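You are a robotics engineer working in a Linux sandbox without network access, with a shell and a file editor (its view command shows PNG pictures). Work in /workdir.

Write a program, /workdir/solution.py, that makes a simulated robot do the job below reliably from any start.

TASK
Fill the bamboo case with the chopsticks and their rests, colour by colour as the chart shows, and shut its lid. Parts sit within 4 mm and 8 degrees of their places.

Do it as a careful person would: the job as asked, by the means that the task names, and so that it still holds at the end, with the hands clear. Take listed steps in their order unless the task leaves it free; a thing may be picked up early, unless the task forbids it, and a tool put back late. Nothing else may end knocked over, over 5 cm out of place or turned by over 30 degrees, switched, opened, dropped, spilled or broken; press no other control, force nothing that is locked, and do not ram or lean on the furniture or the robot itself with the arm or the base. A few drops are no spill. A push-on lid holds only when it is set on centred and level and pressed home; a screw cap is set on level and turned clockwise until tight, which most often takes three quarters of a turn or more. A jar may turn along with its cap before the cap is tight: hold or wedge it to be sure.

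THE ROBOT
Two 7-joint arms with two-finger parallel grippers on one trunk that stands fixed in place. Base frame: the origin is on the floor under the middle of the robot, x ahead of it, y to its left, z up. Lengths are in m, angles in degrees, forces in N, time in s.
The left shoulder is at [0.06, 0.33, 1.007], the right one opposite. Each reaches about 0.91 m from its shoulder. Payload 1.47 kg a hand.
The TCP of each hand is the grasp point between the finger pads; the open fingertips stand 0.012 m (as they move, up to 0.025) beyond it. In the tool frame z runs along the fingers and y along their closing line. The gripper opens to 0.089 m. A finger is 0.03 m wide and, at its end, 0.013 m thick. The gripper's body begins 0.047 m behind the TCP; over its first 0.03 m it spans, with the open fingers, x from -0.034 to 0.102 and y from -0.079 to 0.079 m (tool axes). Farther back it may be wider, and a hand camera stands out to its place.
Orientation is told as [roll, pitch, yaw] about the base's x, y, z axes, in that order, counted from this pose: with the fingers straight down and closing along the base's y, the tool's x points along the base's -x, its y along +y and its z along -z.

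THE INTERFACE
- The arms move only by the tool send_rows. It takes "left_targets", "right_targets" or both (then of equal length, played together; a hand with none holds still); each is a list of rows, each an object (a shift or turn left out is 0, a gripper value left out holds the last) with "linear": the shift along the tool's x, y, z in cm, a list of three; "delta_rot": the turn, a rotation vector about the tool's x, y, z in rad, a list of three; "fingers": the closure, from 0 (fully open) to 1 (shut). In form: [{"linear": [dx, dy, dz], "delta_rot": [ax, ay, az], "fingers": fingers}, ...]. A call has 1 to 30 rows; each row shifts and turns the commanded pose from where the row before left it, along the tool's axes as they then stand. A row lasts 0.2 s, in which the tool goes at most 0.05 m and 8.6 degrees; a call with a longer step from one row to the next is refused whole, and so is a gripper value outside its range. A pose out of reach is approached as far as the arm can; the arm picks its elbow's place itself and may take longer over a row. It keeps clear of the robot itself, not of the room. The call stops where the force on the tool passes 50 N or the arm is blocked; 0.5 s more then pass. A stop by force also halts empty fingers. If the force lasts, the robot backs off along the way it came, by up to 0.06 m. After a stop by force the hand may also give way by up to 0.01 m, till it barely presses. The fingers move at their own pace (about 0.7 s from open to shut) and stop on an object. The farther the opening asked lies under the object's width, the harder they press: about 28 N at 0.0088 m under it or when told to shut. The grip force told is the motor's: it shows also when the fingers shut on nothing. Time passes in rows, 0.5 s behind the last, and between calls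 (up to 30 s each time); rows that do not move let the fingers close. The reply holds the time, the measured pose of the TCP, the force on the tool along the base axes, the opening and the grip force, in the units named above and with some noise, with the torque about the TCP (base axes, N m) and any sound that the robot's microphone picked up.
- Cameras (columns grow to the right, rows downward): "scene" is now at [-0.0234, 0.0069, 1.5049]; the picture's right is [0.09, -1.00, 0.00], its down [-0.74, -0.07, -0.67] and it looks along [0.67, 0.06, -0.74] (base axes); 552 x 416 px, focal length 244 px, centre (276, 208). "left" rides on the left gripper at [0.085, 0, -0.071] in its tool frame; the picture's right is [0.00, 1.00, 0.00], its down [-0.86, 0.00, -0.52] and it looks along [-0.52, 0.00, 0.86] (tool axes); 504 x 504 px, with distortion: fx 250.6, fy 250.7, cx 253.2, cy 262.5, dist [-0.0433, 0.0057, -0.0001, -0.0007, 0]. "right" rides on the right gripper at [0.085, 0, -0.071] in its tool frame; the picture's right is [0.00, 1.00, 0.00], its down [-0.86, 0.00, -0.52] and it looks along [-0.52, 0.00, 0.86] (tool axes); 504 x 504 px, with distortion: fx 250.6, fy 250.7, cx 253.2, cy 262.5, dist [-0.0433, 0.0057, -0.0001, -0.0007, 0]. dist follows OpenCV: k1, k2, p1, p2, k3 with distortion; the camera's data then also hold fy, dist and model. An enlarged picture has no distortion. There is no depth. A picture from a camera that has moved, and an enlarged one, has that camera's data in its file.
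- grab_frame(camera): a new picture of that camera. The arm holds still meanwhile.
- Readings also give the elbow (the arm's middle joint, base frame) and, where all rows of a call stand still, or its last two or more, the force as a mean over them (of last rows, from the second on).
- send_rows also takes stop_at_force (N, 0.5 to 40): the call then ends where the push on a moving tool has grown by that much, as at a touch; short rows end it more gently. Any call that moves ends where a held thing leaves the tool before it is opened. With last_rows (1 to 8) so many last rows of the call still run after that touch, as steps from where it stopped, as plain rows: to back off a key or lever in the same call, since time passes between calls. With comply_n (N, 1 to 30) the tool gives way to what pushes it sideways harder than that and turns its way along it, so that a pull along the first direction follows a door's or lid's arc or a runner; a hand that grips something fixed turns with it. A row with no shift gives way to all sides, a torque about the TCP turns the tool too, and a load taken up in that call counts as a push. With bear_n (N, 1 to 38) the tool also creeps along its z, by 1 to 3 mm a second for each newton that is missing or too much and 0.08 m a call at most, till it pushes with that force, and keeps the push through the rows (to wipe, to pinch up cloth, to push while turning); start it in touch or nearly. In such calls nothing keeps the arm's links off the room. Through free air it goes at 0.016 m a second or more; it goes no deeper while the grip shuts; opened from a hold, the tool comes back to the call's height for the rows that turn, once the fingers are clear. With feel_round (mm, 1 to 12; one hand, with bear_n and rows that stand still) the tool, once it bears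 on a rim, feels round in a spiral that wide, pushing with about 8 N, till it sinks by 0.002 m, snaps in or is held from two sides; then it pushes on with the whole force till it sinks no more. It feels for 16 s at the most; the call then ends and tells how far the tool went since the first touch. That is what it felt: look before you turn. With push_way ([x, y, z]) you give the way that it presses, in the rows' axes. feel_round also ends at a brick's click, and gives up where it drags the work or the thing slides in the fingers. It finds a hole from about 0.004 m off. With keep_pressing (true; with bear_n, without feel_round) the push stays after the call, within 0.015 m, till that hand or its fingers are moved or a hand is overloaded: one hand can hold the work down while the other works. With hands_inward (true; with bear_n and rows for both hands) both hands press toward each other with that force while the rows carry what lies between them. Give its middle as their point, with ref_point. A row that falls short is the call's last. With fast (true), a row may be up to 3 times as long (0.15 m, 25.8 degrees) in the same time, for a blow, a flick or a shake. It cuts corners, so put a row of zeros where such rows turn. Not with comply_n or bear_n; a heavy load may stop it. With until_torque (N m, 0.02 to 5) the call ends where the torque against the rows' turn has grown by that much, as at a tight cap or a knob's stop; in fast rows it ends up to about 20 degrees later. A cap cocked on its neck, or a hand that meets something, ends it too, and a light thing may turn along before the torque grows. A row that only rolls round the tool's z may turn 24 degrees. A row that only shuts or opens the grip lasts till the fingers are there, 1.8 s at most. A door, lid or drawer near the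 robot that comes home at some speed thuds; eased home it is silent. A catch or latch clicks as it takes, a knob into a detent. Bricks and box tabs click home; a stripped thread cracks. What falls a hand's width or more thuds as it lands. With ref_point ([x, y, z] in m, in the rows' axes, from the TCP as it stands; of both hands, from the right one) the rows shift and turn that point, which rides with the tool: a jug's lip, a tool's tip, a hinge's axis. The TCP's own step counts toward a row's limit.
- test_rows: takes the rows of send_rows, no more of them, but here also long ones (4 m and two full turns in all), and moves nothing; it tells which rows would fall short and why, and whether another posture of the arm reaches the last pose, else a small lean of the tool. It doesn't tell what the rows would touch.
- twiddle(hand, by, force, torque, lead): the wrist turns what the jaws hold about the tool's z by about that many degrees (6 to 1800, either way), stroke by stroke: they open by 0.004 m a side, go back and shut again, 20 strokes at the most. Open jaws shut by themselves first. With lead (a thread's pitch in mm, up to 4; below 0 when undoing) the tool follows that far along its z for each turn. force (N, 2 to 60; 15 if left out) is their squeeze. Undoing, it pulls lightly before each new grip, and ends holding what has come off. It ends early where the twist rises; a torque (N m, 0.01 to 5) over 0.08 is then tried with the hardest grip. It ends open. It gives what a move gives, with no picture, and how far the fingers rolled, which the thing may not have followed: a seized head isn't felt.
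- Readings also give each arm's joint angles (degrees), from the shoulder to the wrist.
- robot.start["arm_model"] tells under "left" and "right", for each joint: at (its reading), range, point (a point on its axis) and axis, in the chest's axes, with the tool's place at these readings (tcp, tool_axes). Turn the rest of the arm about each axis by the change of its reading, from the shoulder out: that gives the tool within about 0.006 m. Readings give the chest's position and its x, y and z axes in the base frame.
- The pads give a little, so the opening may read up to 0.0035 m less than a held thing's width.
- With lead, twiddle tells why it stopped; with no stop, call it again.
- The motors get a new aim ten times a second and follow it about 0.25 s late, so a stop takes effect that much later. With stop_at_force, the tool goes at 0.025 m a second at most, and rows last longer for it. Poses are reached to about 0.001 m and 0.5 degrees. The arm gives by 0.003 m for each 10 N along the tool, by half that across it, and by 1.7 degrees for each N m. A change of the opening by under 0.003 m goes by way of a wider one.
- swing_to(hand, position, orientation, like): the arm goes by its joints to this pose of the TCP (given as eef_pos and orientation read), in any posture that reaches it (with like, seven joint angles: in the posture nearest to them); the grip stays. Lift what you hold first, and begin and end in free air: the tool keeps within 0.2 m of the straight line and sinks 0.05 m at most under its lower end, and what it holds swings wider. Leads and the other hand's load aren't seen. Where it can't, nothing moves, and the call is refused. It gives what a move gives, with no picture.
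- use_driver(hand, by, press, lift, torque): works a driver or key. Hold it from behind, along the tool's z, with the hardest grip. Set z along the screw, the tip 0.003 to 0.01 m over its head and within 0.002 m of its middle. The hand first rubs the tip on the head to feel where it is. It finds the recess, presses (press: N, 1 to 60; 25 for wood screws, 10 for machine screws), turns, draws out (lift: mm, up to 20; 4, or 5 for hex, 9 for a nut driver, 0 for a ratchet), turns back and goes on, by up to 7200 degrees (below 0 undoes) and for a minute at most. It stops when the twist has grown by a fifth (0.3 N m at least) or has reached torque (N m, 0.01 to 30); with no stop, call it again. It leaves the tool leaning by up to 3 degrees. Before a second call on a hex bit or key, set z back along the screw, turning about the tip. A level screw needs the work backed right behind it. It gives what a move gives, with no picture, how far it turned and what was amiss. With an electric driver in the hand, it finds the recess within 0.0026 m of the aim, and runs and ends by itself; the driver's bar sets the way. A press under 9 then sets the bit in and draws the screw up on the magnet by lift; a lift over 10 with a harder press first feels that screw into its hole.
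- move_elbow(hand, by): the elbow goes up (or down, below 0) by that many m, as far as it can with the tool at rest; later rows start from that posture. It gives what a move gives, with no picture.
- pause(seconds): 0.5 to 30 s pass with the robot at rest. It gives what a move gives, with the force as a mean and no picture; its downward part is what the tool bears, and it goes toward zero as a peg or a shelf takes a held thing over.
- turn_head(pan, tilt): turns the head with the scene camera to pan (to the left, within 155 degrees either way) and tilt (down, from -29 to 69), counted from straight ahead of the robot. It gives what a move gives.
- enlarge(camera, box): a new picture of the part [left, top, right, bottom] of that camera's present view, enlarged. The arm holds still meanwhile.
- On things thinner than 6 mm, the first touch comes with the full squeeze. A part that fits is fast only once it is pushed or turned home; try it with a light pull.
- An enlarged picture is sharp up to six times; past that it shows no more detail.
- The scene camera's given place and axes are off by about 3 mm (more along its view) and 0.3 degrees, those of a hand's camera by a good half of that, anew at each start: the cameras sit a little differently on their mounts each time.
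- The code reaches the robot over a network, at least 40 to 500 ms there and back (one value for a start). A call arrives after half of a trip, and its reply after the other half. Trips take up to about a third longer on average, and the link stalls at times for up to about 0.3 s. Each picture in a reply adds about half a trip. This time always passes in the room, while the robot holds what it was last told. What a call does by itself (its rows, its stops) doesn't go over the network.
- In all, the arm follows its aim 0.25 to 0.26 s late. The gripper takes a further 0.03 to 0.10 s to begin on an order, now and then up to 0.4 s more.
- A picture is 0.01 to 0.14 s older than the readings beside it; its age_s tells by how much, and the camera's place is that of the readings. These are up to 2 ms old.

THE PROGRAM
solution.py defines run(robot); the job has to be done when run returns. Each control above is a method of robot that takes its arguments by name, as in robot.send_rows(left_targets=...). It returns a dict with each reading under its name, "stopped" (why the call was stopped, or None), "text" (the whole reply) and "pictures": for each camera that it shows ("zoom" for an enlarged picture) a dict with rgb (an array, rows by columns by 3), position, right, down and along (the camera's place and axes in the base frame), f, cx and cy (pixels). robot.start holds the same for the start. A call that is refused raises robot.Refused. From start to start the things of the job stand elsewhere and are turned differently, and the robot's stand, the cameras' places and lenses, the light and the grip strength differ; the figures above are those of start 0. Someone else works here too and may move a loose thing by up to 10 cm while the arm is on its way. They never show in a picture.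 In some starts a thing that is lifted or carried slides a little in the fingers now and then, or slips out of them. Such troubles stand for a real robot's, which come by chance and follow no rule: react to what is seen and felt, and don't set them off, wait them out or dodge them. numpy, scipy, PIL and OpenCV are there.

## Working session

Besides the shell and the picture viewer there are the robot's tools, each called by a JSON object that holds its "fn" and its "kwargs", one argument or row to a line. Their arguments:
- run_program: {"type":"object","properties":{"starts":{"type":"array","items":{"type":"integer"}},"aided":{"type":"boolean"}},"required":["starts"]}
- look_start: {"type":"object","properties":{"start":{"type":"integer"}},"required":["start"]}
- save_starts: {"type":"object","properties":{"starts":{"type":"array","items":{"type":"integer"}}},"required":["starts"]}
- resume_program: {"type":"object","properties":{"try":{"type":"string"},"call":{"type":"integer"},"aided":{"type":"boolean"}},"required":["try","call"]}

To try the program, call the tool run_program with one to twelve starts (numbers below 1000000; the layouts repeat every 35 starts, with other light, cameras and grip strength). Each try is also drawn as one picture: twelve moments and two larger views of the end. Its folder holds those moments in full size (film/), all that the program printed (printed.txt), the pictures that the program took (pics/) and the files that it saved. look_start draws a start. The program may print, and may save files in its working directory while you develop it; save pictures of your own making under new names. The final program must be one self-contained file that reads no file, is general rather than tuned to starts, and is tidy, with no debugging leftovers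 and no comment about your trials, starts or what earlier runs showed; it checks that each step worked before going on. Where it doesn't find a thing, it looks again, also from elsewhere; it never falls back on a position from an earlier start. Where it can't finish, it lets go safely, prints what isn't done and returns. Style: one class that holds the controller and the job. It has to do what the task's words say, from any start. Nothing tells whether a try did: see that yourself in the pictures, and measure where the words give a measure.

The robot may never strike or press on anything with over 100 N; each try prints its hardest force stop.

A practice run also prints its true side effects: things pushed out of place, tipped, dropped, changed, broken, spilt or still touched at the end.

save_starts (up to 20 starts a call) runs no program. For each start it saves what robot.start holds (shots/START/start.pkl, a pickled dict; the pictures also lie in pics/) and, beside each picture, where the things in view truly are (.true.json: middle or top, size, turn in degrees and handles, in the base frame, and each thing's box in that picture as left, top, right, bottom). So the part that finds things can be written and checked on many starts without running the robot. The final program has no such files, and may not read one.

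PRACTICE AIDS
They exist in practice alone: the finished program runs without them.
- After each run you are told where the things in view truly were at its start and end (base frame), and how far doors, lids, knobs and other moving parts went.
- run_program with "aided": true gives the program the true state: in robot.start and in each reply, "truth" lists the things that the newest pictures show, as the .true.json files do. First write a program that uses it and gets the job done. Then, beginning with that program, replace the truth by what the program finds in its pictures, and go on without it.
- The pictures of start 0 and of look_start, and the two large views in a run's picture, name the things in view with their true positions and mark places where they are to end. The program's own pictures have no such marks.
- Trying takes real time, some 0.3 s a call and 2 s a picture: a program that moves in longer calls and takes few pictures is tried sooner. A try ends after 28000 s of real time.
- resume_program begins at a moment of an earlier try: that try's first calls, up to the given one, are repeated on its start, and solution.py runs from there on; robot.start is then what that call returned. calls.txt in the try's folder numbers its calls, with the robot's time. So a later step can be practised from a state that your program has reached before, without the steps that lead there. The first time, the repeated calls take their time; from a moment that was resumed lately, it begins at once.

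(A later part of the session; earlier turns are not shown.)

```bash
cd /workdir && cat src/e_lid.py src/f_see.py
```

```text
    # ------------------------------------------------------------------ the lid

    def straddle(self, way, degrees, slant, skew, reach):
        """The hand's pose and opening with a side edge of the lid loosely between its fingers."""
        origin = self.from_case(self.lid_point(way.side * HALF_U, way.radius, LID_THICK / 2, degrees))
        inward, radial, normal = (self.case[1] @ v for v in (
            [-way.side, 0, 0], turn("x", -degrees) @ [0, -1, 0], turn("x", -degrees) @ UP))
        c, s = np.cos(np.radians(slant)), np.sin(np.radians(slant))
        # The opening changes by whole notches: a small change goes by way of a wider opening, and the lid would fall.
        opening = NOTCH * np.ceil((LID_THICK + 0.0075 + reach * abs(s) / c) / c / NOTCH)
        y, ahead = s * inward + c * normal, c * inward - s * normal
        z = np.cos(np.radians(skew)) * ahead - np.sin(np.radians(skew)) * radial
        x = np.cross(y, z)
        corner = origin + (reach + opening / 2 * abs(s)) * inward - reach * s / c / 2 * normal
        p = corner - fingertip(opening) * z - 0.0155 * np.tanh(20 * x @ ahead) * x
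        return (p, np.stack([way.facing * x, way.facing * y, z], 1)), opening

    def lid_stations(self, way):
        """Lid angle, hand pose and opening, from the open lid to just short of shut."""
        stations = []
        last = np.degrees((0.003 + LID_REACH / np.cos(np.radians(WEDGE)) / np.sin(np.radians(WEDGE))) / way.radius)
        for degrees in np.linspace(self.lid_angle, last, 30):
            t = np.clip((LID_OPEN - degrees) / 95, 0, 1)
            slant, skew = way.slant + t * (WEDGE - way.slant), way.skew + t * (way.last_skew - way.skew)
            stations.append((degrees, *self.straddle(way, degrees, slant, skew, LID_REACH)))
        return stations

    def lid_ways(self):
        balls = self.obstacles(lid=False)
        ways = []
        for hand, side, facing, radius, slant, skew, last_skew in product(
                HANDS, (-1, 1), (-1, 1), (0.18, 0.14), (0, -25, -40, -55), (0, 25, 50), (0, -30, 30)):
            way = Record(hand=hand, side=side, facing=facing, radius=radius,
                         slant=slant, skew=skew, last_skew=last_skew)
            first = self.straddle(way, self.lid_angle, slant, skew, LID_REACH)[0]
            if self.posture(hand, first) is None:
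                continue
            stations = self.lid_stations(way)[::-3]
            arms = [self.posture(hand, pose) for _, pose, _ in stations]
            arms.append(self.posture(hand, self.backed(first, 0.04)))
            if None not in arms:
                way.cost = (max(arm.strain for arm in arms) + (slant / 50) ** 2 + (skew / 60) ** 2
                            + (last_skew / 40) ** 2 + (0.18 - radius) / 0.06)
                ways.append(way)
        for way in sorted(ways, key=lambda way: way.cost):
            stations = self.lid_stations(way)
            if all(self.clearance(way.hand, pose, opening, balls) > 0.001 for _, pose, opening in stations):
                _, poses, openings = zip(*stations)
                approach = self.route(way.hand, self.aim[way.hand], self.backed(poses[0], 0.045), openings[0])
                if approach and self.in_reach(way.hand, approach + [*poses, self.backed(poses[-1], 0.06)]):
                    yield way, stations

    def lower_lid(self, way, stations):
        """Leads the lid down between the fingers, then draws the lower finger from under it."""
        hand, (_, first, opening) = way.hand, stations[0]
        log('lid', way)
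        if not self.travel(hand, self.backed(first, 0.045), opening):
            return
        free = self.move(hand, [first], step=0.01, touch=4)
        log('  in', self.reading['stopped'], self.reading[hand + '_contact_force'])
        for notch, stretch in groupby(stations[1:], key=lambda station: station[2]):
            poses = [pose for _, pose, _ in stretch]
            free = free and self.move(hand, poses, step=0.01, opening=None if notch == opening else notch, touch=10)
            opening = notch
            log('  arc', len(poses), np.round(1000 * (self.pose(hand)[0] - poses[-1][0]), 1), self.reading['stopped'], self.reading[hand + '_contact_force'], self.opening(hand))
        if free:
            out = self.case[1] @ [way.side * np.sin(np.radians(WEDGE)), 0, -np.cos(np.radians(WEDGE))]
            end = self.aim[hand][0] + 0.014 * out
            for _ in range(4):
                done = self.glide(hand, (end - self.aim[hand][0]) @ out * out, step=0.0005, touch=3)
                log('  out', done, self.reading[hand + '_contact_force'])
                if done:
                    break
                self.move(hand, [self.backed(self.aim[hand], 0.001)])
        self.move(hand, [self.backed(self.aim[hand], 0.06)], step=0.01)
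        self.lid_angle = 0.0 if free else self.lid_angle

    def sees_lid_shut(self):
        """Whether the scene camera shows the lid lying on the rim. The case may have given way a little."""
        for hand in HANDS:
            self.park(hand)
        scene = [self.overview()]
        pose = self.fit(scene, self.lid_outline, self.lid_pose(0.0), (0.01, 0.01, 0, 0.05, 0, 0.05), COARSE[1:] + FINE)
        log('  shut?', '%.2f' % self.match(scene, self.lid_outline, pose), np.round(1000 * self.to_case(pose[0]), 1), np.round(np.degrees(rotvec(self.case[1].T @ pose[1])), 1))
        slope = angle_between(pose[1], level_axes(pose[1][:, 0]))
        return self.match(scene, self.lid_outline, pose) > 0.65 and slope < LID_SHUT

    def shut_lid(self):
        for attempt in range(4):
            for hand in HANDS:
                self.park(hand)
            choice = next(islice(self.lid_ways(), attempt, None), None) if self.lid_angle > 20 else None
            if choice is None:
                break
            self.lower_lid(*choice)
            if self.sees_lid_shut():
                return
            self.lid_angle = LID_OPEN
            self.regain_case()
        if self.lid_angle > LID_SHUT:
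            raise RuntimeError("the lid won't shut")

    # ------------------------------------------------------------------ pictures

    def picture(self, camera, data):
        """A picture with its camera's data and, for each pixel, how like wood and each colour it is."""
        rgb = cv2.GaussianBlur(np.asarray(data["rgb"], np.float32), (0, 0), 0.6)
        r, g, b = np.moveaxis(np.log(rgb + 6), 2, 0)
        grey = (2 - (abs(r - g - 0.03) + abs(g - b - 0.03)) / 0.22).clip(0, 1)
        wood = np.where(rgb[..., 0] > 240, np.maximum(r - b, 1.5 * (g - b)), r - b)      # in a glare the red is cut off
        like = {"wood": wood,
                "shaft": 2 * g - b - 0.5 * r,
                "black": 0.6 * grey * ((np.median(g[::4, ::4]) - g).clip(0) + (r - b + 0.1).clip(0, 0.2)),
                "red": (r - g - 0.6 * abs(g - b) - 0.15).clip(0),
                "yellow": (g - b - 1.2 * abs(r - g) - 0.17).clip(0),
                "green": 1.5 * (g - np.maximum(r, b) - 0.02).clip(0),
                "blue": 1.5 * (b - np.maximum(r, g) - 0.13).clip(0)}
        return Record(camera=camera, rgb=rgb, like=like, light=0.12 * (r + g + b),
                      eye=np.array(data["position"], float),
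                      axes=np.array([data["right"], data["down"], data["along"]], float).T,
                      focal=np.array([data["f"], data.get("fy", data["f"])]), centre=np.array([data["cx"], data["cy"]]),
                      lens=data.get("dist", [0] * 5),
                      hand=(self.pose(camera), self.opening(camera)) if camera in HANDS else None)

    def snap(self, camera):
        return self.picture(camera, self.robot.grab_frame(camera=camera)["pictures"][camera])

    def panorama(self, points=None):
        """The scene camera's picture, three times enlarged and made sharp round the points."""
        whole = self.robot.grab_frame(camera="scene")["pictures"]["scene"]
        size = np.array(np.shape(whole["rgb"])[1::-1])
        canvas = cv2.resize(np.float32(whole["rgb"]), None, fx=3, fy=3, interpolation=cv2.INTER_CUBIC)
        if points is not None:
            pixels, tile = self.project(self.picture("scene", whole), points), size // 3
            low, high = np.clip(pixels.min(0), 0, size - tile), np.clip(pixels.max(0) - tile, 0, size - tile)
            counts = np.ceil(np.maximum(high - low, 0) / (tile - 4)).astype(int) + 1
            starts = [np.linspace(a, b, n) if n > 1 else [(a + b) / 2] for a, b, n in zip(low, high, counts)]
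            for corner in product(*starts):
                box = [int(v) for v in (*corner, *(corner + tile))]
                zoom = self.robot.enlarge(camera="scene", box=box)["pictures"]["zoom"]
                scale = 3 * whole["f"] / zoom["f"]
                shift = [3 * whole[c] - scale * (zoom[c] - 0.5) - 0.5 for c in ("cx", "cy")]
                warp = np.column_stack([scale * np.eye(2), shift])
                left, top, right, bottom = 3 * np.array(box) + [2, 2, -2, -2]
                sharp = cv2.warpAffine(np.float32(zoom["rgb"]), warp, (right, bottom), flags=cv2.INTER_CUBIC,
                                       borderMode=cv2.BORDER_REPLICATE)[top:, left:]
                region = canvas[top:bottom, left:right]
                region[:] = sharp * np.median((region + 1) / (sharp.clip(0) + 1))
        lens = {key: 3 * whole[key] for key in ("f", "cx", "cy")}
        return self.picture("scene", {**whole, **lens, "rgb": canvas.clip(0, 255)})

    def station(self, picture):
        """The camera's place and axes, put right by what is known of its mount."""
        mount = self.mounts[picture.camera]
        return picture.eye + picture.axes @ mount[:3], picture.axes @ cv2.Rodrigues(mount[3:])[0]

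    def project(self, picture, points):
        eye, axes = self.station(picture)
        local = (np.asarray(points, float) - eye) @ axes
        x, y = np.moveaxis(local[..., :2] / np.maximum(local[..., 2:], 0.01), -1, 0).clip(-2, 2)
        k1, k2, p1, p2, k3 = picture.lens
        r2 = x * x + y * y
        gain = 1 + r2 * (k1 + r2 * (k2 + r2 * k3)) + 2 * (p1 * y + p2 * x)
        return picture.centre + picture.focal * np.stack([x * gain + p2 * r2, y * gain + p1 * r2], -1)

    @staticmethod
    def sample(image, pixels):
        at = np.float32(pixels - 0.5)
        return cv2.remap(image, at[..., 0], at[..., 1], cv2.INTER_LINEAR, borderMode=cv2.BORDER_REPLICATE)

    def in_sight(self, picture, points):
        """Which points lie in the picture, hidden neither by the case and its lid nor by the camera's own hand."""
        eye = self.station(picture)[0]
        pixels = self.project(picture, points)
        seen = ((pixels > 6) & (pixels < np.array(picture.rgb.shape[1::-1]) - 6)).all(1)
        seen &= np.linalg.norm(points - eye, axis=1) < 0.0025 * picture.focal[0]
        solids = [(self.case, CASE_BOXES), (self.lid_pose(self.lid_angle), LID_BARS)]
        if picture.hand:
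            pose, opening = picture.hand
            tip, pad = fingertip(opening), opening / 2 + 0.0007
            boxes = [[-0.036, 0.036, -0.07, 0.07, -0.1, -0.045]]
            for side in (-1, 1):
                boxes.append([-0.017, 0.017, *sorted((side * pad, side * (pad + 0.015))), tip - 0.06, tip + 0.001])
                boxes.append([-0.02, 0.02, *sorted((side * (pad + 0.004), side * (pad + 0.05))), -0.05, tip - 0.03])
            solids.append((pose, np.array(boxes)))
        for (p, R), boxes in solids:
            seen &= ~crosses((points - p) @ R, (eye - p) @ R, boxes)
        return seen

    # ------------------------------------------------------------------ outlines
    # An outline is a list of (points, tangents, outward directions, colour inside, half width) in the
    # thing's axes, as seen from an eye that is given in those axes. An edge has no width, a thin shaft has.

    def case_outline(self, eye):
        """The edges between the case's wood and its lining or the table, save where a part hides them."""
        balls = np.vstack([np.zeros((0, 4))] + [self.part_balls(part)[::2] for part in self.parts if part.pose])
        screens = self.to_case(balls[:, :3]) - eye
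        u, v, bar = HALF_U - WALL, HALF_V - WALL, 0.003
        ends = [DIVIDER_U + bar, RAILS_U[0] - bar, RAILS_U[0] + bar, RAILS_U[1] - bar, RAILS_U[1] + bar, u]
        rings = [(-HALF_U, HALF_U, -HALF_V, HALF_V, 1, 0.0, (RIM, RIM, None, RIM))]
        rings += [(ends[i], ends[i + 1], -v, v, -1, FLOOR, (RIM, right, RIM, left))
                  for i, left, right in ((0, DIVIDER_TOP, None), (2, None, None), (4, None, RIM))]
        rings += [(POCKET_U - POCKET_HALF[0], POCKET_U + POCKET_HALF[0], row - POCKET_HALF[1], row + POCKET_HALF[1],
                   -1, FLOOR, (POCKET_TOP,) * 4) for row in ROW_PITCH * np.arange(-2, 3)]
        outline = []
        for u0, u1, v0, v1, sense, foot, tops in rings:
            corners = np.array([(u0, v0, 0), (u1, v0, 0), (u1, v1, 0), (u0, v1, 0)])
            for a, b, top in zip(corners, np.roll(corners, -1, 0), tops):
                along = unit(b - a)
                outward = sense * np.cross(along, UP)
                height = foot if (eye - a) @ outward > 0 else top
                if height is not None:
                    points = line(a + 0.005 * along, b - 0.005 * along, 0.01) + height * UP
                    beside = (screens ** 2).sum(1) - (unit(points - eye) @ screens.T) ** 2
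                    outline.append((points[(beside > (balls[:, 3] + 0.003) ** 2).all(1)], along, outward, "wood", 0.0))
        return outline

    @staticmethod
    def lid_outline(eye):
        """From within: the three free edges. From without: those edges of the frame's face that look away."""
        outline, without = [], eye[2] > 0
        for inset, sense in ((0.0, 1), (LID_FRAME, -1))[:1 + without]:
            u, near, far = HALF_U - inset, -inset, inset - LID_LENGTH
            corners = np.array([(-u, near, 0), (-u, far, 0), (u, far, 0), (u, near, 0), (-u, near, 0)])
            for a, b in zip(corners, corners[1:4 + without]):
                outward = sense * np.cross(unit(b - a), UP)
                faces = (eye - a) @ outward > 0
                if not (faces and without):
                    points = line(a + 0.1 * (b - a), b - 0.1 * (b - a), 0.012) + LID_THICK * (faces or without) * UP
                    outline.append((points, b - a, outward, "wood", 0.0))
        return outline

    @staticmethod
    def rest_outline(colour, roll):
        """The border of the face that looks up: the glaze mirrors too much on the others."""
        a, half, h = REST_HALF - 0.0002
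        t = np.linspace(-1, 1, 13)
        rims = [np.column_stack(np.broadcast_arrays(a * t, y, z)) @ turn("x", roll).T
                for y in (-half, half) for z in (-h, h - SADDLE * (1 - t * t))]
        near, far = sorted(sorted(rims, key=lambda rim: -rim[0, 2])[:2], key=lambda rim: rim[0, 1])
        x, y, _ = np.eye(3)
        outline = [(rim[1:-1], rim[2:] - rim[:-2], side * y, colour, 0.0) for rim, side in ((near, -1), (far, 1))]
        return outline + [(np.linspace(near[i], far[i], 8)[1:-1], y, end * x, colour, 0.0)
                          for i, end in ((0, -1), (-1, 1))]

    def part_outline(self, part, eye):
        if part.kind == "rest":
            return self.rest_outline(part.colour, part.roll)
        x = np.array([1.0, 0.0, 0.0])
        toward = unit(eye * [0, 1, 1])
        across = np.cross(x, toward)
        shaft = line((0.004 - STICK_HALF) * x, (BAND_START - 0.004) * x, 0.005)
        band = line((BAND_START + 0.004) * x, (STICK_HALF - 0.004) * x, 0.005)
        spread = np.linspace(-0.3, 0.3, 3)[:, None] * across
        butt = STICK_HALF * x + BUTT_RADIUS * (spread + np.sign(STICK_HALF - eye[0]) * 0.8 * toward)
        outline = [(band + side * BUTT_RADIUS * across, x, side * across, part.colour, 0.0) for side in (-1, 1)]
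        outline += [(shaft, x, across, "wood", stick_radius(shaft[:, :1])), (butt, across, x, part.colour, 0.0),
                    (BAND_START * x + BUTT_RADIUS * (spread + toward), across, -x, part.colour, 0.0)]
        point_stands_out = part.pose and not self.in_case(part.pose[0])
        return outline + [(POINT_RADIUS * spread - STICK_HALF * x, across, -x, "wood", 0.0)] * bool(point_stands_out)

    # ------------------------------------------------------------------ fitting outlines to pictures

    def edges(self, picture, outline, pose, radius):
        """Seeks the picture's edges within the radius of the outline. Gives the points of the outline that
        are in sight, their image's gradient across the edge, and how many pixels off the edge lies (or nan)."""
        p, R = pose
        eye = self.station(picture)[0]
        pieces = outline((eye - p) @ R)
        local, tangents, outward, half = (np.vstack([np.broadcast_to(piece[i], piece[0].shape) for piece in pieces])
                                          for i in (0, 1, 2, 4))
        colours = np.array([piece[3] for piece in pieces for _ in piece[0]])
        points = p + local @ R.T
        seen = self.in_sight(picture, points + 0.0015 * unit(eye - points))
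        points, tangents, outward, colours = points[seen], tangents[seen] @ R.T, outward[seen] @ R.T, colours[seen]
        if not seen.any():
            return Record(points=points, colours=colours, gradient=points, miss=np.zeros(0))
        pixels = self.project(picture, points)
        motion = (self.project(picture, points[:, None] + 1e-4 * np.eye(3)) - pixels[:, None]) / 1e-4
        along = unit(np.einsum("nk,nkj->nj", tangents, motion))
        normal = along[:, ::-1] * [1, -1]
        normal *= np.sign(np.einsum("nk,nkj,nj->n", outward, motion, normal))[:, None]
        gradient = np.einsum("nkj,nj->nk", motion, normal)
        steps = np.linspace(-1, 1, 41)
        scale = np.linalg.norm(gradient, axis=1, keepdims=True)
        offsets, half = np.maximum(radius * scale, 2.0) * steps, half[seen, :1] * scale

        def drop(image, span, shift=0.0):
            return sum(sign * self.sample(image, pixels[:, None] + side * along[:, None]
                                          + (offsets + shift - sign * span)[..., None] * normal[:, None])
                       for sign in (-1, 1) for side in (-1, 0, 1)) / 3

        gate = sum(drop(picture.like[colour], 2.0) * (colours == colour)[:, None] for colour in set(colours))
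        gate = np.maximum(gate, drop(picture.light, 2.0) * (colours != "wood")[:, None])
        strength = np.linalg.norm(drop(picture.rgb, 0.8), axis=2) * np.clip((gate - 0.02) / 0.12, 0, 1)
        strength *= np.clip(gate, 0.05, 1) ** (1 if radius > 0.002 else 0)
        if half.any():
            ridges = [drop(picture.like[key], 1.5, half) - drop(picture.like[key], 1.5, -half)
                      for key in ("wood", "shaft")]
            ridge = np.max(ridges, 0).clip(0) / 2
            gate = np.where(half > 0, ridge, gate)
            strength = np.where(half > 0, 100 * ridge ** 2 + ridge * 10, strength)
        best = (np.sqrt(strength) * np.exp(-0.5 * steps ** 2)).argmax(1)[:, None]
        peak, at = (np.take_along_axis(values, best, 1) for values in (strength, offsets))
        weights = np.maximum(strength - 0.6 * peak, 0) * (abs(offsets - at) < 1.5) + 1e-9
        found = (np.take_along_axis(gate, best, 1) > 0.06) & (peak > 0.5) & (abs(steps[best]) < 1)
        miss = np.where(found[:, 0], (weights * offsets).sum(1) / weights.sum(1), np.nan)
        return Record(points=points, colours=colours, gradient=gradient, miss=miss)

    def fit(self, pictures, outline, pose, leeway, radii, calibrate=False):
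        """Moves the pose, within its leeway (m and rad, own axes), till the outline lies on the pictures' edges.
        Each of the radii is a round that seeks the edges so far off. To calibrate, the mounts move too."""
        cameras = sorted(self.mounts) if calibrate else []
        leeway = np.r_[leeway, [v for camera in cameras for v in MOUNT_LEEWAY]] + 1e-7
        total = np.r_[np.zeros(6), [v for camera in cameras for v in self.mounts[camera]]]
        for radius in radii:
            p, R = pose
            rows, misses, scales = [], [], []
            for picture in pictures:
                edges = self.edges(picture, outline, pose, radius)
                points, gradient, miss = edges.points, edges.gradient, edges.miss
                eye, axes = self.station(picture)
                row = [gradient @ R, np.cross(points - p, gradient) @ R]
                for camera in cameras:
                    row += [-(camera == picture.camera) * v @ axes
                            for v in (gradient, np.cross(points - eye, gradient))]
                found = ~np.isnan(miss)
                rows.append(np.hstack(row)[found])
                misses.append(miss[found])
                scales.append(np.maximum(0.3 * radius * np.linalg.norm(gradient[found], axis=1), 0.5))
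            J, miss, scale = np.vstack(rows) * leeway, np.concatenate(misses), np.concatenate(scales)
            step = np.zeros(len(leeway))
            for widen in (3, 2, 1, 1, 1):
                weight = 1 / ((widen * scale) ** 2 + (miss - J @ step) ** 2)
                step = np.linalg.solve((J.T * weight) @ J + np.eye(len(step)), J.T @ (weight * miss) - total / leeway)
            step *= leeway
            total += step
            pose = p + R @ step[:3], R @ cv2.Rodrigues(step[3:6])[0]
            self.mounts.update(zip(cameras, total[6:].reshape(-1, 6).copy()))
        return pose

    def match(self, pictures, outline, pose, doubt=0.0):
        """The share of the outline that the pictures bear out, for the colour that fares worst.
        Where little of it is in sight, the share leans toward the doubt."""
        found = [self.edges(picture, outline, pose, 0.0015) for picture in pictures]
        good = np.concatenate([abs(edges.miss) < np.maximum(0.001 * np.linalg.norm(edges.gradient, axis=1), 1.0)
                               for edges in found])
        colours = {piece[3] for piece in outline(UP)}
        groups = [np.concatenate([edges.colours == colour for edges in found]) for colour in colours]
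        return min((good[group].sum() + doubt * max(16 - group.sum(), 0)) / max(group.sum(), 16) for group in groups)

    def snugness(self, picture, outline, pose):
        """A finer measure than the match: how closely the picture's edges follow the outline where it fits best."""
        pose = self.fit([picture], outline, pose, (0.01, 0.01, 0, 0, 0, 0.3), FINE)
        edges = self.edges(picture, outline, pose, 0.002)
        misses = edges.miss / np.linalg.norm(edges.gradient, axis=1)
        return np.nansum(1 / (1 + (misses / 0.0004) ** 2)) / max(len(misses), 16)

    def lid_pose(self, degrees):
        """The lid's axes: x along the hinge, y from the free edge to the hinge, z out of its outer face."""
        return self.from_case([0, HINGE_V, HINGE_Z]), self.case[1] @ turn("x", -degrees)
```

```bash
cd /workdir && cat src/g_find.py
```

```text
    # ------------------------------------------------------------------ finding things

    def scan(self, picture, pattern, low, high, height, cell, degrees, count):
        """The level poses within an area, best first, at which the picture as seen from above shows the pattern."""
        pad = int(np.abs([strokes for _, *some in pattern for strokes in some]).max() * 1.25 * MM / cell) + 1
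        xs, ys = (np.arange(a - pad * cell, b + pad * cell, cell) for a, b in zip(low, high))
        pixels = self.project(picture, np.stack(np.broadcast_arrays(xs[:, None], ys, height), -1))
        views = {colour: cv2.GaussianBlur(self.sample(picture.like[colour], pixels), (0, 0), 0.7)
                 for colour, *_ in pattern}
        xs, ys, pixels = xs[pad:-pad], ys[pad:-pad], pixels[pad:-pad, pad:-pad]

        def mean(colour, stroke, yaw):
            points = line(stroke[:2], stroke[2:], 8 * cell / MM) * MM @ turn("z", yaw)[:2, :2].T
            cells = pad + np.round(points / cell).astype(int)
            return sum(views[colour][i:i + len(xs), k:k + len(ys)] for i, k in cells) / len(cells)

        best, yaws = np.zeros((2, len(xs), len(ys)), np.float32)
        for yaw in range(0, 360, degrees):
            score = 1.0
            for colour, stroke, *flanks in pattern:
                beside = reduce(np.maximum, (mean(colour, flank, yaw) for flank in flanks))
                score = score * (mean(colour, stroke, yaw) - beside).clip(0.02, 0.8)
            yaws[score > best] = yaw
            best = np.maximum(best, score)
        best = best ** (1 / len(pattern)) * ((pixels > 0) & (pixels < picture.rgb.shape[1::-1])).all(2)
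        peaks = np.argwhere((best == cv2.dilate(best, np.ones((7, 7)))) & (best > 0.04))
        return [(best[i, k], (np.array([xs[i], ys[k], height]), turn("z", yaws[i, k])))
                for i, k in sorted(peaks, key=lambda peak: -best[tuple(peak)])[:count]]

    def spot_case(self, picture):
        """Seeks the case anywhere ahead, at any table height while that isn't known. Tells whether it was found."""
        heights = [self.table] if self.table else np.arange(0.6, 0.92, 0.04)
        guesses = [guess for height in heights
                   for guess in self.scan(picture, CASE_PATTERN, (0.2, -0.7), (1.0, 0.7), height + RIM, 0.006, 4, 3)]
        leeway = (0.03, 0.03, 0 if self.table else 0.03, 0, 0, 0.1)
        best = 0.45, self.case
        for (_, (p, R)), flip in product(sorted(guesses, key=lambda guess: -guess[0])[:4], (0, 180)):
            self.case = p - RIM * UP, R @ turn("z", flip)
            for radii in (COARSE, FINE):
                self.case = self.fit([picture], self.case_outline, self.case, leeway, radii)
            share = self.match([picture], self.case_outline, self.case)
            best = (share, self.case) if share > best[0] else best
        self.place_case(best[1])
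        return best[0] > 0.45

    def track_case(self, pictures, radii=FINE[1:], leeway=0.0003):
        """Trims the case's pose. Tells whether the pictures, the last above all, agree with it."""
        pose = self.fit(pictures, self.case_outline, self.case, (leeway, leeway, 0, 0, 0, 5 * leeway), radii)
        log('    case', np.round(1000 * self.to_case(pose[0]), 1), '%.2f' % angle_between(pose[1], self.case[1]), '%.2f' % self.match(pictures[-1:], self.case_outline, pose, 1.0))
        if self.match(pictures[-1:], self.case_outline, pose, doubt=1.0) < 0.55:
            return False
        self.place_case(pose)
        return True

    def place_case(self, pose):
        self.case = pose
        for slot in self.slots:
            if slot.part:
                slot.part.pose = self.seat(slot)

    def spot_lid(self, pictures):
        """Notes how far the lid stands open, if the pictures show it. Most often it leans on its stop."""
        shares, before = {}, self.lid_angle
        for self.lid_angle in np.arange(LID_OPEN, -1, -1):
            shares[self.lid_angle] = self.match(pictures, self.lid_outline, self.lid_pose(self.lid_angle))
            if shares[LID_OPEN] > 0.5:
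                break
        best = max(shares, key=shares.get)
        log('    lid', best, '%.2f' % shares[best])
        self.lid_angle = best if shares[best] > 0.35 else before

    def colour_at(self, kind, pictures, pose):
        """The colour that the pictures show where a part of this kind would have its own, or None."""
        p, R = pose
        ends = (BAND_START + 0.005, STICK_HALF - 0.005) if kind == "chopstick" else (-0.018, 0.018)
        xs = np.linspace(*ends, 12)
        points = p + xs[:, None] * R[:, 0] + (0.001 if kind == "chopstick" else 0.006) * UP
        seen = np.concatenate([self.in_sight(picture, points) for picture in pictures])
        samples = {colour: np.concatenate([self.sample(picture.like[colour], self.project(picture, points[None]))[0]
                                           for picture in pictures])
                   for colour in COLOURS}
        likeness = {colour: np.percentile(samples[colour][seen], 70) if seen.any() else 0.0 for colour in COLOURS}
        best = max(COLOURS, key=likeness.get)
        return best if likeness[best] > 0.08 else None

    def stands_out(self, picture, pose):
        """How well a black rest at this pose is set off all round. A shadow or a piece of a bar is not."""
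        p, R = pose
        corners = p + (np.array(list(product((-1, 1), repeat=3))) * (REST_HALF - 0.001 * UP)) @ R.T
        hull = cv2.convexHull(np.float32(self.project(picture, corners)))[:, 0]
        span = max(0.0025 * picture.focal[0] / np.linalg.norm(p - picture.eye), 2.0)
        contrasts = []
        for a, b in zip(hull, np.roll(hull, -1, 0)):
            outward = span * unit((b - a)[::-1] * [1, -1])
            outward *= np.sign(outward @ (a - hull.mean(0)))
            border = line(a, b, span)[None]
            dark, light = (self.sample(image, border - outward) - self.sample(image, border + outward)
                           for image in (picture.like["black"], picture.light))
            contrasts.extend(np.maximum(dark, 0.7 * abs(light))[0, 1:-1])
        return np.percentile(contrasts or [0.0], 15)

    def band_shift(self, part, pictures, pose):
        """How far along the stick's line its coloured band lies from where this pose has it."""
        p, R = pose
        xs = np.arange(-0.05, 0.181, MM)
        points = p + xs[:, None] * R[:, 0] + np.array([-0.0015, 0, 0.0015])[:, None, None] * R[:, 1]
        seen = np.array([self.in_sight(picture, points[1] + 0.004 * UP) for picture in pictures])
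        likeness = np.array([self.sample(picture.like[part.colour], self.project(picture, points)).max(0)
                             for picture in pictures])
        on_band = seen & (xs > BAND_START) & (xs < STICK_HALF)
        level = max(np.percentile(likeness[on_band], 70), 0.08) if on_band.any() else np.inf
        votes = (((likeness / level).clip(0, 1) - 0.45) * seen).sum(0)
        shifts = np.arange(-0.05, 0.051, MM)
        at = xs - shifts[:, None]
        borders = BAND_START - 0.03, BAND_START, STICK_HALF, STICK_HALF + 0.01
        pattern = np.select([at < border for border in borders], [0, -1, 1, -0.5])
        return shifts[(pattern @ votes - 20 * abs(shifts)).argmax()]

    def fit_part(self, part, pictures, pose, radii=FINE):
        """The part's pose near the given one, and the share of its outline that the pictures bear out."""
        outline = partial(self.part_outline, part)
        sights = unit((np.array([picture.eye for picture in pictures]) - pose[0]) @ pose[1] * [0, 1, 1])
        depth = (sights @ sights.T).min() < np.cos(np.radians(12))
        if part.kind == "chopstick":
            leeway = (0.01, 0.01, 0.005 * depth, 0, 0.05 * depth, 0.1)
        else:
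            leeway = (0.01, 0.01, 0.0005, 0, 0, 0.3)
        pose = self.fit(pictures, outline, pose, leeway, radii)
        shift = self.band_shift(part, pictures, pose) if part.kind == "chopstick" else 0.0
        if abs(shift) > 0.0035:
            pose = self.fit(pictures, outline, (pose[0] + shift * pose[1][:, 0], pose[1]), leeway, FINE)
        if part.kind == "rest" and len(pictures) > 2 and self.in_case(pose[0]):
            p, R = self.fit(pictures, outline, pose, (0.01, 0.01, 0.004, 0, 0.15, 0.3), FINE)
            end_is_up = p[2] + REST_HALF[0] * abs(R[2, 0]) > self.table + FLOOR + REST_HALF[2] + 0.003
            pose = (p, R) if end_is_up else pose
        return Record(share=self.match(pictures, outline, pose) * self.credit(part, pictures, pose), pose=pose)

    def credit(self, part, pictures, pose):
        """How far the colours at this pose speak for the part, from 0 to 1."""
        credit = 1.0 if self.colour_at(part.kind, pictures, pose) == part.colour else 0.4
        if (part.kind, part.colour) == ("rest", "black") and not self.in_case(pose[0]):
            contrasts = [self.stands_out(picture, pose) for picture in pictures if self.shows(picture, part.kind, pose)]
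            credit *= np.clip(np.mean(contrasts or [0.0]) / 0.09, 0, 1)
        return credit

    def cover(self, picture, colour, middles, axes):
        """How much of the colour a rest at each of these poses covers in the picture, less what else it covers."""
        sights = np.einsum("nij,ni->nj", axes, unit(picture.eye - middles))
        total = 0.0
        for k in range(3):
            ticks = [np.linspace(-1, 1, n) if i != k else [1.0] for i, n in enumerate((9, 4, 4))]
            face = np.array(list(product(*ticks))) * (REST_HALF - MM)
            points = middles[:, None] + np.sign(sights[:, k, None, None]) * face @ axes.transpose(0, 2, 1)
            likeness = (self.sample(picture.like[colour], self.project(picture, points)) / 0.3).clip(0, 1).mean(1)
            total += abs(sights[:, k]) * REST_HALF[1] / REST_HALF[k] * (likeness - 0.4)
        return total

    def settle(self, part, pictures, middle):
        """The pose, at any height and turn, at which a rest best covers its colour round the middle."""
        random, count = np.random.default_rng(0), 800
        middles, axes = middle + random.normal(0, 0.006, (count, 3)), Rotation.random(count, 0).as_matrix()
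        for scale in 0.8 ** np.arange(12):
            middles = np.resize(middles, (count, 3)) + random.normal(0, 0.005 * scale, (count, 3))
            nudges = Rotation.from_rotvec(random.normal(0, 0.3 * scale, (count, 3))).as_matrix()
            axes = np.resize(axes, (count, 3, 3)) @ nudges
            scores = np.mean([self.cover(picture, part.colour, middles, axes) for picture in pictures], 0)
            best = np.argsort(-scores)[:count // 10]
            middles, axes = middles[best], axes[best]
        pose = middles[0], max((axes[0] @ turn("x", roll) for roll in REST_ROLLS), key=lambda R: R[2, 2])
        return Record(share=(0.55 + scores.max() / 3) * self.credit(part, pictures, pose), pose=pose)

    def best_stance(self, part, pictures, guess):
        """Tries the ways in which a part may lie that the first picture shows at the guess, the usual one first."""
        def lifted(height, slope=0):
            return eye + (p - eye) * (height - eye[2]) / (p[2] - eye[2]), R @ turn("y", slope)

        eye, p, R = self.station(pictures[0])[0], guess[0], level_axes(guess[1][:, 0])
        if part.kind == "chopstick":
            stances = [lifted(self.table + height) for height in (STICK_Z, BUTT_RADIUS, RIM + 0.002)]
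            stances += [lifted(self.table + RIM, slope) for slope in (-12, 12) if part.shaken]
        else:
            floors = [self.table + height for height in (FLOOR, STICK_Z + BUTT_RADIUS) if self.in_case(p)]
            stances = [lifted(height + REST_HALF[2]) for height in (self.ground([p])[0], *floors)]
        best = None
        for stance in stances:
            result = self.fit_part(part, pictures, stance, (0.007,) + FINE)
            best = result if best is None or result.share > best.share else best
            decided = best.share > 0.92 if part.shaken else not 0.15 <= best.share <= 0.85
            if decided or len(pictures) == 1:
                return best
        if part.kind == "rest" and part.shaken:
            askew = self.settle(part, pictures, lifted(self.table + RIM - 0.005)[0])
            middle = askew.pose[0]
            if askew.share > 0.5 and middle[2] > self.ground([middle])[0] + REST_HALF[2] + 0.005:
                return askew
        return best

    def spot_part(self, part, pictures, middle, reach, need):
        """Seeks a part round a place, but neither on the chart nor where another part lies.
        Gives how well it is borne out, or 0."""
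        def taken(pose):
            others = [(other.kind, other.pose) for other in self.parts
                      if other is not part and other.pose and (other.colour == part.colour or not part.shaken)]
            return pose[0][0] > self.far_edge or any(self.coincide((part.kind, pose), other) for other in others)

        stick = part.kind == "chopstick"
        pattern = [(colour or part.colour, *strokes) for colour, *strokes in (STICK_PATTERN if stick else REST_PATTERN)]
        area = middle[:2] - reach, middle[:2] + reach, self.table + (STICK_Z if stick else REST_HALF[2])
        best = Record(share=need, pose=None)
        for picture in pictures:
            guesses = (guess for _, guess in self.scan(picture, pattern, *area, 0.002, 2 if stick else 10, 60))
            guesses = (guess for guess in guesses if not taken(guess) and self.shows(picture, part.kind, guess))
            for guess in islice(guesses, 4):
                others = [other for other in pictures if other is not picture and self.shows(other, part.kind, guess)]
                others.sort(key=lambda other: np.linalg.norm(other.eye - guess[0]))
                result = self.best_stance(part, [picture] + others[:3], guess)
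                result.share = result.share if others else min(result.share - 0.1, DOUBTFUL - 0.01)
                result.share -= 0.25 * self.is_mirage(part, result.pose)
                log('      guess', part.colour, part.kind, np.round(result.pose[0], 3), '%.2f' % result.share, len(others))
                best = result if result.share > best.share and not taken(result.pose) else best
                if best.share > 0.75:
                    break
            if best.share > 0.75:
                break
        part.pose = best.pose
        return best.share if best.pose else 0.0

    @staticmethod
    def hallmark(kind, pose):
        """The middle of a part's coloured piece."""
        return pose[0] + (kind == "chopstick") * (BAND_START + STICK_HALF) / 2 * pose[1][:, 0]

    def shows(self, picture, kind, pose):
        return self.in_sight(picture, self.hallmark(kind, pose)[None] + 0.008 * UP)[0]

    def coincide(self, one, other):
        """Whether the coloured pieces of two parts, each given as its kind and pose, are the same piece."""
        along, across, _ = abs((self.hallmark(*one) - self.hallmark(*other)) @ level_axes(other[1][1][:, 0]))
        if one[0] == other[0] == "chopstick":
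            parallel = one[1][1][:, 0] @ other[1][1][:, 0] > 0.998
            return along < (0.2 if parallel else 0.055) and across < 0.007
        return along < 0.025 and across < 0.011

    def is_mirage(self, part, pose):
        """Whether the part was once thought to lie so, to no avail."""
        return any(self.coincide((part.kind, pose), (part.kind, mirage)) for mirage in part.mirages)

    def spot_chart(self, picture):
        """Seeks the chart's column of five swatches. Gives their colours from the hinge on, and the column's place."""
        cell, (x, y, _) = 0.002, self.case[0]
        ys, zs = np.arange(y - 0.6, y + 0.6, cell), self.table + np.arange(0.45, -0.15, -cell)
        wall = np.stack(np.broadcast_arrays(x + 0.35, ys, zs[:, None]), -1)
        pixels = self.project(picture, wall)
        views = {colour: cv2.blur(self.sample(like, pixels), (7, 3)) for colour, like in picture.like.items()}
        best = 0.06, None
        for pitch, slant in product(np.arange(0.024, 0.052, 0.0015) / cell, np.linspace(-0.3, 0.3, 7)):
            def at(view, rows):
                return np.roll(view, (-round(rows * pitch), -round(rows * pitch * slant)), (0, 1))

            contrasts = np.array([views[c] - np.maximum(at(views[c], -0.5), at(views[c], 0.5)) for c in COLOURS])
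            on_wood = np.minimum(at(views["wood"], -0.5), at(views["wood"], 0.5)) > 0.35
            swatches = contrasts.max(0).clip(0, 0.3) * on_wood
            score = np.prod([at(swatches, row) for row in range(-2, 3)], 0) ** 0.2
            spot = np.unravel_index(score.argmax(), score.shape)
            if score[spot] <= best[0]:
                continue
            order = [COLOURS[at(contrasts.argmax(0), row)[spot]] for row in range(-2, 3)]
            if len(set(order)) == len(COLOURS):
                eye = self.station(picture)[0]
                sight = wall[spot] - eye
                best = score[spot], (order, eye + sight * (self.table + CHART_MIDDLE - eye[2]) / sight[2])
        return best
```

```bash
cd /workdir && cat src/h_job.py; cat fin.py mk.sh ed.py
```

```text
    # ------------------------------------------------------------------ looking round

    def views(self, target, distance, count, hands=None, varied=False):
        """Pictures of the target from so many different places, taken by the nearest hand that can."""
        def difference(spot, other):
            turned = angle_between(spot.pose[1], other.pose[1])
            return np.linalg.norm(spot.eye - other.eye) + (0.003 if varied else -0.0005) * turned

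        for hand in hands or sorted(HANDS, key=lambda hand: np.linalg.norm(self.shoulder[hand] - target)):
            spots = self.viewpoints(hand, target, distance, (20, 40) if varied else (20,))
            yaw = self.heading(hand, self.aim[hand])[1]
            chosen = [min(spots, key=lambda spot: spot.lean + abs(spot.yaw - yaw) / 4)] if spots else []
            while 0 < len(chosen) < min(count, len(spots)):
                chosen.append(max(spots, key=lambda spot: min(difference(spot, other) for other in chosen)))
            pictures = self.shoot(hand, chosen)
            if pictures:
                return pictures
        return []

    def shoot(self, hand, spots):
        spots = sorted(spots, key=lambda spot: spot.yaw)
        return [self.snap(hand) for spot in spots if self.travel(hand, spot.pose, WIDE)]

    def overview(self):
        """The sharp scene picture of the work and the chart."""
        x, y, _ = self.case[0]
        return self.panorama([(x + ahead, y + side, self.table + height)
                              for ahead, height in ((-0.25, 0), (0.35, 0.2)) for side in (-0.45, 0.45)])

    def regain_case(self):
        """Finds the case and its lid anew, from afar and then closely. Gives the pictures."""
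        log('    REGAIN CASE')
        before = self.case[0]
        for _ in range(3):
            for hand in HANDS:
                self.park(hand)
            scene = self.overview()
            if self.track_case([scene], FINE, 0.003) or self.spot_case(scene):
                self.spot_lid([scene])
                pictures = [scene] + self.views(self.from_case([0, -0.02, 0.01]), 0.25, 2)
                if self.track_case(pictures, FINE, 0.003):
                    self.spot_lid(pictures)
                    self.home = self.home + self.case[0] - before
                    return pictures
        raise RuntimeError("the case can't be found")

    def find_case(self):
        pan, tilt = self.robot.start["head pan, tilt"]
        for swing in 0, 30, -30:
            if swing:
                self.reading = self.robot.turn_head(pan=pan + swing, tilt=tilt)
            if self.spot_case(self.panorama()):
                self.table = self.case[0][2]
                return
        raise RuntimeError("the case can't be found")

    def calibrate(self, scene):
        """Learns from views of the case how the cameras sit on their mounts, and the height of the table."""
        pictures = [scene]
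        for hand in HANDS:
            pictures += self.views(self.from_case([0, -0.02, 0.01]), 0.27, 4, hands=[hand], varied=True)
        leeway = (0.02, 0.02, 0.01, 0, 0, 0.1)
        for radii in COARSE[1:], FINE[1:]:
            self.case = self.fit(pictures, self.case_outline, self.case, leeway, radii, calibrate=True)
        self.table = self.case[0][2]
        shares = [self.match([picture], self.case_outline, self.case) for picture in pictures]
        log('calibrated', np.round(shares, 2), np.round(1000 * self.case[0], 1), {c: np.round(1000 * m, 1) for c, m in self.mounts.items()})
        return min(shares[1:], default=0) > 0.6

    def read_chart(self, scene):
        _, chart = self.spot_chart(scene)
        for side in () if chart else (0.3, 0.0, -0.3):
            for picture in self.views(self.case[0] + [0.1, side, 0.1], 0.3, 4, varied=True):
                chart = chart or self.spot_chart(picture)[1]
            if chart:
                break
        else:
            if not chart:
                raise RuntimeError("the chart can't be read")
        order, (x, y, _) = chart
        self.far_edge = x - 0.06
        ys, zs = y + np.arange(-0.34, 0.45, 0.03), self.table + np.arange(0, 0.28, 0.03)
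        board = np.stack(np.broadcast_arrays(x, ys[:, None], zs), -1)
        self.fixtures.append(self.balls(board, 0.025))
        # Of a pair, the stick with less room beside it goes in first.
        self.slots = [Record(kind=kind, colour=colour, v=(2 - row) * ROW_PITCH + side * first * PAIR_HALF, part=None)
                      for row, (colour, first) in enumerate(zip(order, (1, 1, 1, 1, -1)))
                      for kind, side in (("chopstick", 1), ("chopstick", -1), ("rest", 0))]
        log('chart', order, x, y)

    def confirm(self, part, pictures=None):
        """Looks for the part in pictures from close by. Tells whether it is there, or can't be seen from there."""
        guess = part.pose
        log('  CLOSER')
        pictures = pictures or self.views(self.hallmark(part.kind, guess), 0.22, 2)
        pictures = [picture for picture in pictures if self.shows(picture, part.kind, guess)]
        if pictures and not self.spot_part(part, pictures, guess[0], 0.04, 0.55):
            log('  MIRAGE', part.colour, part.kind, guess[0])
            part.mirages.append(guess)
        return part.pose is not None

    def study(self, part):
        """Looks aslant from both sides at a part that may have fallen, and notes how it lies.
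        Which way up a level rest lies shows in the bow of its long edges."""
        def slant(spot):
            return unit(spot.eye - p) @ R[:, 1]

        def fit_of(roll):
            return sum(self.snugness(picture, lambda eye: self.rest_outline(part.colour, roll), part.pose)
                       for picture in pictures)

        def merit(hand):
            return np.ptp([0] + [slant(spot) for spot in spots[hand]]) - np.linalg.norm(self.shoulder[hand] - p)

        p, R = part.pose
        target = (p + self.hallmark(part.kind, part.pose)) / 2
        spots = {hand: self.viewpoints(hand, target, 0.17, (30, 45)) for hand in HANDS}
        hand = max(HANDS, key=merit)
        if not spots[hand]:
            return
        sides = [max(spots[hand], key=lambda spot: side * slant(spot) - abs(spot.yaw - 180) / 2000) for side in (-1, 1)]
        above = self.shoot(hand, [min(spots[hand], key=lambda spot: spot.lean + abs(spot.yaw - 180) / 20)])
        pictures = self.shoot(hand, sides)
        if self.confirm(part, above + pictures) and part.kind == "rest":
            part.roll = 0 if is_askew(part) else max(REST_ROLLS, key=lambda roll: fit_of(roll) + 0.06 * (roll == 0))
        if part.pose: log('    ROLL', part.colour, part.roll, 'tilt %.0f' % np.degrees(np.arccos(part.pose[1][2, 2])), np.round([fit_of(roll) for roll in REST_ROLLS], 2), np.round([slant(picture) for picture in pictures], 2), self.in_case(p), self.err(part, part.pose))

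    def find_parts(self, parts, pictures):
        """Seeks the lost ones among the parts in the pictures, and looks more closely where these leave a doubt."""
        middle = np.array([self.far_edge - 0.3, self.case[0][1]])
        for part in sorted((part for part in parts if not part.pose), key=lambda part: part.colour == "black"):
            for _ in range(2):
                share = self.spot_part(part, pictures, middle, np.array([0.3, 0.55]), 0.5)
                if not 0 < share < DOUBTFUL or self.confirm(part):
                    break
            if part.pose: log('  known', part.colour, part.kind, np.round(part.pose[0], 3), part.roll, self.err(part, part.pose))
        return all(part.pose for part in parts)

    def search(self, parts, near):
        """Looks for lost parts: first near the given place, then for all loose parts all over the table."""
        x, y, _ = self.case[0]
        places = [(x + ahead, y + side) for ahead in (-0.05, -0.2, 0.1) for side in (0.27, -0.27, 0.0)]
        log('  SEARCH', [(part.colour, part.kind) for part in parts if not part.pose], near)
        if self.find_parts(parts, self.views(np.array([*near[:2], self.table]), 0.27, 2)):
            return
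        scene = self.regain_case()[0]
        if self.find_parts(parts, [scene]):
            return
        for place in places:
            pictures = self.views(np.array([*place, self.table]), 0.27, 2)
            self.drop_mirages(pictures)
            if self.find_parts(self.loose_parts(), pictures + [scene]):
                return
        for part in parts:
            part.shaken |= not part.pose

    def loose_parts(self):
        return [part for part in self.parts if all(slot.part is not part for slot in self.slots)]

    def drop_mirages(self, pictures):
        """Forgets the parts whose places the pictures show empty."""
        for part in self.loose_parts():
            points = self.part_balls(part)[:, :3] + 0.004 * UP if part.pose else None
            if part.pose and any(self.in_sight(picture, points).all() for picture in pictures):
                if self.fit_part(part, pictures, part.pose).share < 0.3:
                    log('  GONE', part.colour, part.kind)
                    part.pose = None

    def survey(self):
        for hand in HANDS:
            self.unfold(hand)
        self.find_case()
        for _ in range(3):
            scene = self.overview()
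            self.mounts = {camera: np.zeros(6) for camera in self.mounts}
            if self.track_case([scene], FINE, 0.005) or self.spot_case(scene):
                self.spot_lid([scene])
                if not self.slots:
                    self.read_chart(scene)
                if self.calibrate(scene):
                    break
            for hand in HANDS:
                self.park(hand)
        else:
            raise RuntimeError("the cameras don't agree on where the case is")
        self.home = self.case[0]
        pictures = [scene]
        for side in -0.27, 0.27:
            pictures += self.views(self.case[0] + [-0.02, side, 0], 0.3, 2)
        self.spot_lid(pictures)
        if not self.find_parts(self.parts, pictures):
            self.search(self.parts, self.case[0])
        rails = np.vstack([line((x, -0.02, 0.003), (x, 0.02, 0.003), 0.004) for x in (-RACK_RAIL, RACK_RAIL)])
        self.fixtures += [self.balls(part.pose[0] + rails @ part.pose[1].T, 0.003)
                          for part in self.parts if part.pose and self.is_racked(part)]

    # ------------------------------------------------------------------ the job

    def is_seated(self, pose, slot, slack):
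        """Whether a part at this pose sits in the slot: neither end lies aside, or up on a wall."""
        (p, R), (q, S) = pose, self.seat(slot)
        half, stray, rise = (STICK_HALF, 0.004, 0.0045) if slot.kind == "chopstick" else (REST_HALF[0], 0.0045, 0.003)
        middle, way = (p - q) @ S, half * R[:, 0] @ S
        if slot.kind == "chopstick" and way[0] < 0:
            return False
        _, aside, high = np.array([1, abs(middle[1]), middle[2]]) + abs(way)
        return abs(middle[:2]).max() < 0.003 * slack and aside < stray * slack and high < rise

    def candidates(self, slot, near):
        """The loose parts that suit the slot. Lost ones are sought, first near the given place."""
        parts = [part for part in self.loose_parts() if (part.kind, part.colour) == (slot.kind, slot.colour)]
        for _ in range(3):
            if not all(part.pose for part in parts):
                self.search(parts, near)
            found = [part for part in parts if part.pose]
            for part in found:
                if part.shaken:
                    self.study(part)
            if all(part.pose for part in found):
                break
        return [part for part in parts if part.pose]

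    def fill(self, slot):
        """Brings a part of the slot's kind and colour to sit in it."""
        last, stuck = None, False
        for attempt in range(12):
            parts = self.candidates(slot, self.pose(last.hand)[0] if last else self.case[0])
            for part in parts:
                if not part.roll and self.is_seated(part.pose, slot, 1.5 if stuck else 1.0 if attempt < 3 else 1.3):
                    slot.part, part.pose = part, self.seat(slot)
                    log('  SEATED')
                    return
            if not parts or self.reading["clock"] > PATIENCE:
                return
            parts = [part for part in parts if self.in_case(part.pose[0]) or (last and part is last.part)] or parts
            seat = self.seat(slot)
            plans = [plan for plan in (self.plan_next(part, seat) for part in parts) if plan]
            if plans:
                last = max(plans, key=lambda plan: (plan.seat is not seat, plan.cost))
                plan = last; log(slot.colour, slot.kind, '%.3f' % slot.v, plan.hand, 'cost %.1f' % plan.cost, plan.grip.name, 'pitch %.0f' % np.degrees(np.arcsin(plan.grip.pose[1][0, 2])), 'rolls', plan.pick.roll, plan.drop.roll, 'direct' if plan.seat is seat else 'STOPOVER', 'clock', self.reading['clock'], '%.0f' % (time.time() - T0), 'droop %.3f' % self.droop(plan.hand))
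                self.carry_out(last)
            elif not stuck:
                self.confirm(parts[0])
            elif not self.make_room(parts[0], slot):
                if self.is_mirage(parts[0], parts[0].pose):
                    return
                parts[0].mirages.append(parts[0].pose)
                parts[0].pose = None
            stuck = not plans

    def carry_out(self, plan):
        """Moves the part as planned, and looks how it lies then."""
        hand, part = plan.hand, plan.part
        if self.droop(hand) > 0.03 or part.failures:
            self.park(hand)
        if self.take(plan) and self.put(plan):
            hover = self.aim[hand]
            part.shaken |= not self.examine(hand, part, [hover, self.aside(hand, part, hover, self.opening(hand))])

    def make_room(self, part, slot):
        """Takes a neighbour out again, or shifts the case, so that the part can be brought to its slot.
        Tells whether there was a way."""
        plan = self.plan_clearing(part, slot)
        if plan:
            log('  CLEARING', plan.part.colour, plan.hand, plan.cost)
            for other in self.slots:
                other.part = None if other.part is plan.part else other.part
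            self.carry_out(plan)
            return True
        shift = self.plan_room(part, slot)
        log('  ROOM', shift)
        if shift is not None:
            self.slide_case(shift)
        return shift is not None

    def inspect(self):
        """Looks over the filled case and takes back the slots whose parts aren't seen in them."""
        def borne_out(slot, pictures):
            seen = self.fit_part(slot.part, pictures, self.seat(slot))
            log('  inspect', slot.colour, slot.kind, '%.2f' % seen.share, np.round(1000 * (seen.pose[0] - self.seat(slot)[0]) @ self.case[1], 1), np.round(np.degrees(rotvec(self.case[1].T @ seen.pose[1])), 1), self.err(slot.part, self.seat(slot)))
            return seen.share > 0.5 and self.is_seated(seen.pose, slot, 1.5)

        pictures = [picture for u in (-0.09, 0.06) for picture in self.views(self.from_case([u, -0.02, 0.01]), 0.22, 2)]
        if not (pictures and self.track_case(pictures)):
            pictures = self.regain_case()
        for slot in self.slots:
            if not slot.part or borne_out(slot, pictures):
                continue
            if not borne_out(slot, self.views(slot.part.pose[0], 0.19, 3) or pictures):
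                slot.part.pose, slot.part.shaken, slot.part = None, True, None

    def pack(self):
        for _ in range(3):
            waiting = [slot for slot in self.slots if not slot.part]
            while waiting:
                filled = [slot for slot in self.slots if slot.part]
                self.fill(waiting.pop(0))
                waiting = [slot for slot in filled if not slot.part] + waiting
            self.inspect()
            missing = ["%s %s" % (slot.colour, slot.kind) for slot in self.slots if not slot.part]
            if not missing:
                return
        raise RuntimeError("not in its place: " + ", ".join(missing))

    def withdraw(self):
        """Lets go of what the hands hold and takes them away from the work."""
        for hand in HANDS:
            if self.held[hand]:
                self.set_down(hand)
        for hand in HANDS if self.case else ():
            if not self.is_parked(hand):
                self.move(hand, [self.backed(self.aim[hand], 0.04, 0.08)], touch=15)
                self.park(hand)

    def do_job(self):
        """Does the job. After a bump it draws back, looks anew and goes on."""
        for _ in range(4):
            try:
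                self.withdraw()
                if self.home is None:
                    self.survey()
                else:
                    self.regain_case()
                self.pack()
                self.shut_lid()
                print("Done: the case is packed and its lid is shut.")
                return
            except InterruptedError as bump:
                trouble = bump
                log('TROUBLE', bump)
            except Exception as error:      # whatever it is, the hands still have to let go and draw back
                trouble = error
                log('TROUBLE', traceback.format_exc())
                break
        with suppress(InterruptedError, self.robot.Refused):
            self.withdraw()
        log('NOT DONE', trouble)
        print("Not done: %s. %d of %d parts are packed and the lid isn't shut."
              % (trouble, len(self.parts) - len(self.loose_parts()), len(self.parts)))
# builds the final solution.py from src without the debug calls
import glob,re,ast
src=''.join(open(f).read() for f in sorted(glob.glob('/workdir/src/*.py')))
out=[]
for l in src.split('\n'):
    s=l.strip()
    if s.startswith('log(') or re.match(r'if .*: log\(',s) or re.match(r'\w+ = \w+; log\(',s): continue
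    out.append(l)
s='\n'.join(out).rstrip('\n')+'\n\n\ndef run(robot):\n    CasePacker(robot).do_job()\n'
assert not re.search(r'(?<![.\w])log\(',s) and 'self.err' not in s and 'sound(' not in s
ast.parse(s)
open('/workdir/solution.py','w').write(s)
print(len(s.split('\n')),'lines; longest',max(map(len,s.split('\n'))))
cd /workdir; cat src/*.py ${1:-dev_d.py} > solution.py; python -c "import solution" ; rm -f log.txt dump.pkl
def sub(f,a,b):
    f='/workdir/src/'+[x for x in __import__('os').listdir('/workdir/src') if x.startswith(f)][0]
    s=open(f).read(); assert s.count(a)==1,(f,a,s.count(a)); open(f,'w').write(s.replace(a,b))
def cut(f,start,end,new):
    f='/workdir/src/'+[x for x in __import__('os').listdir('/workdir/src') if x.startswith(f)][0]
    s=open(f).read(); assert s.count(start)==1,(f,start); i=s.index(start); k=s.index(end,i+1) if end else len(s)
    open(f,'w').write(s[:i]+new+s[k:])
```

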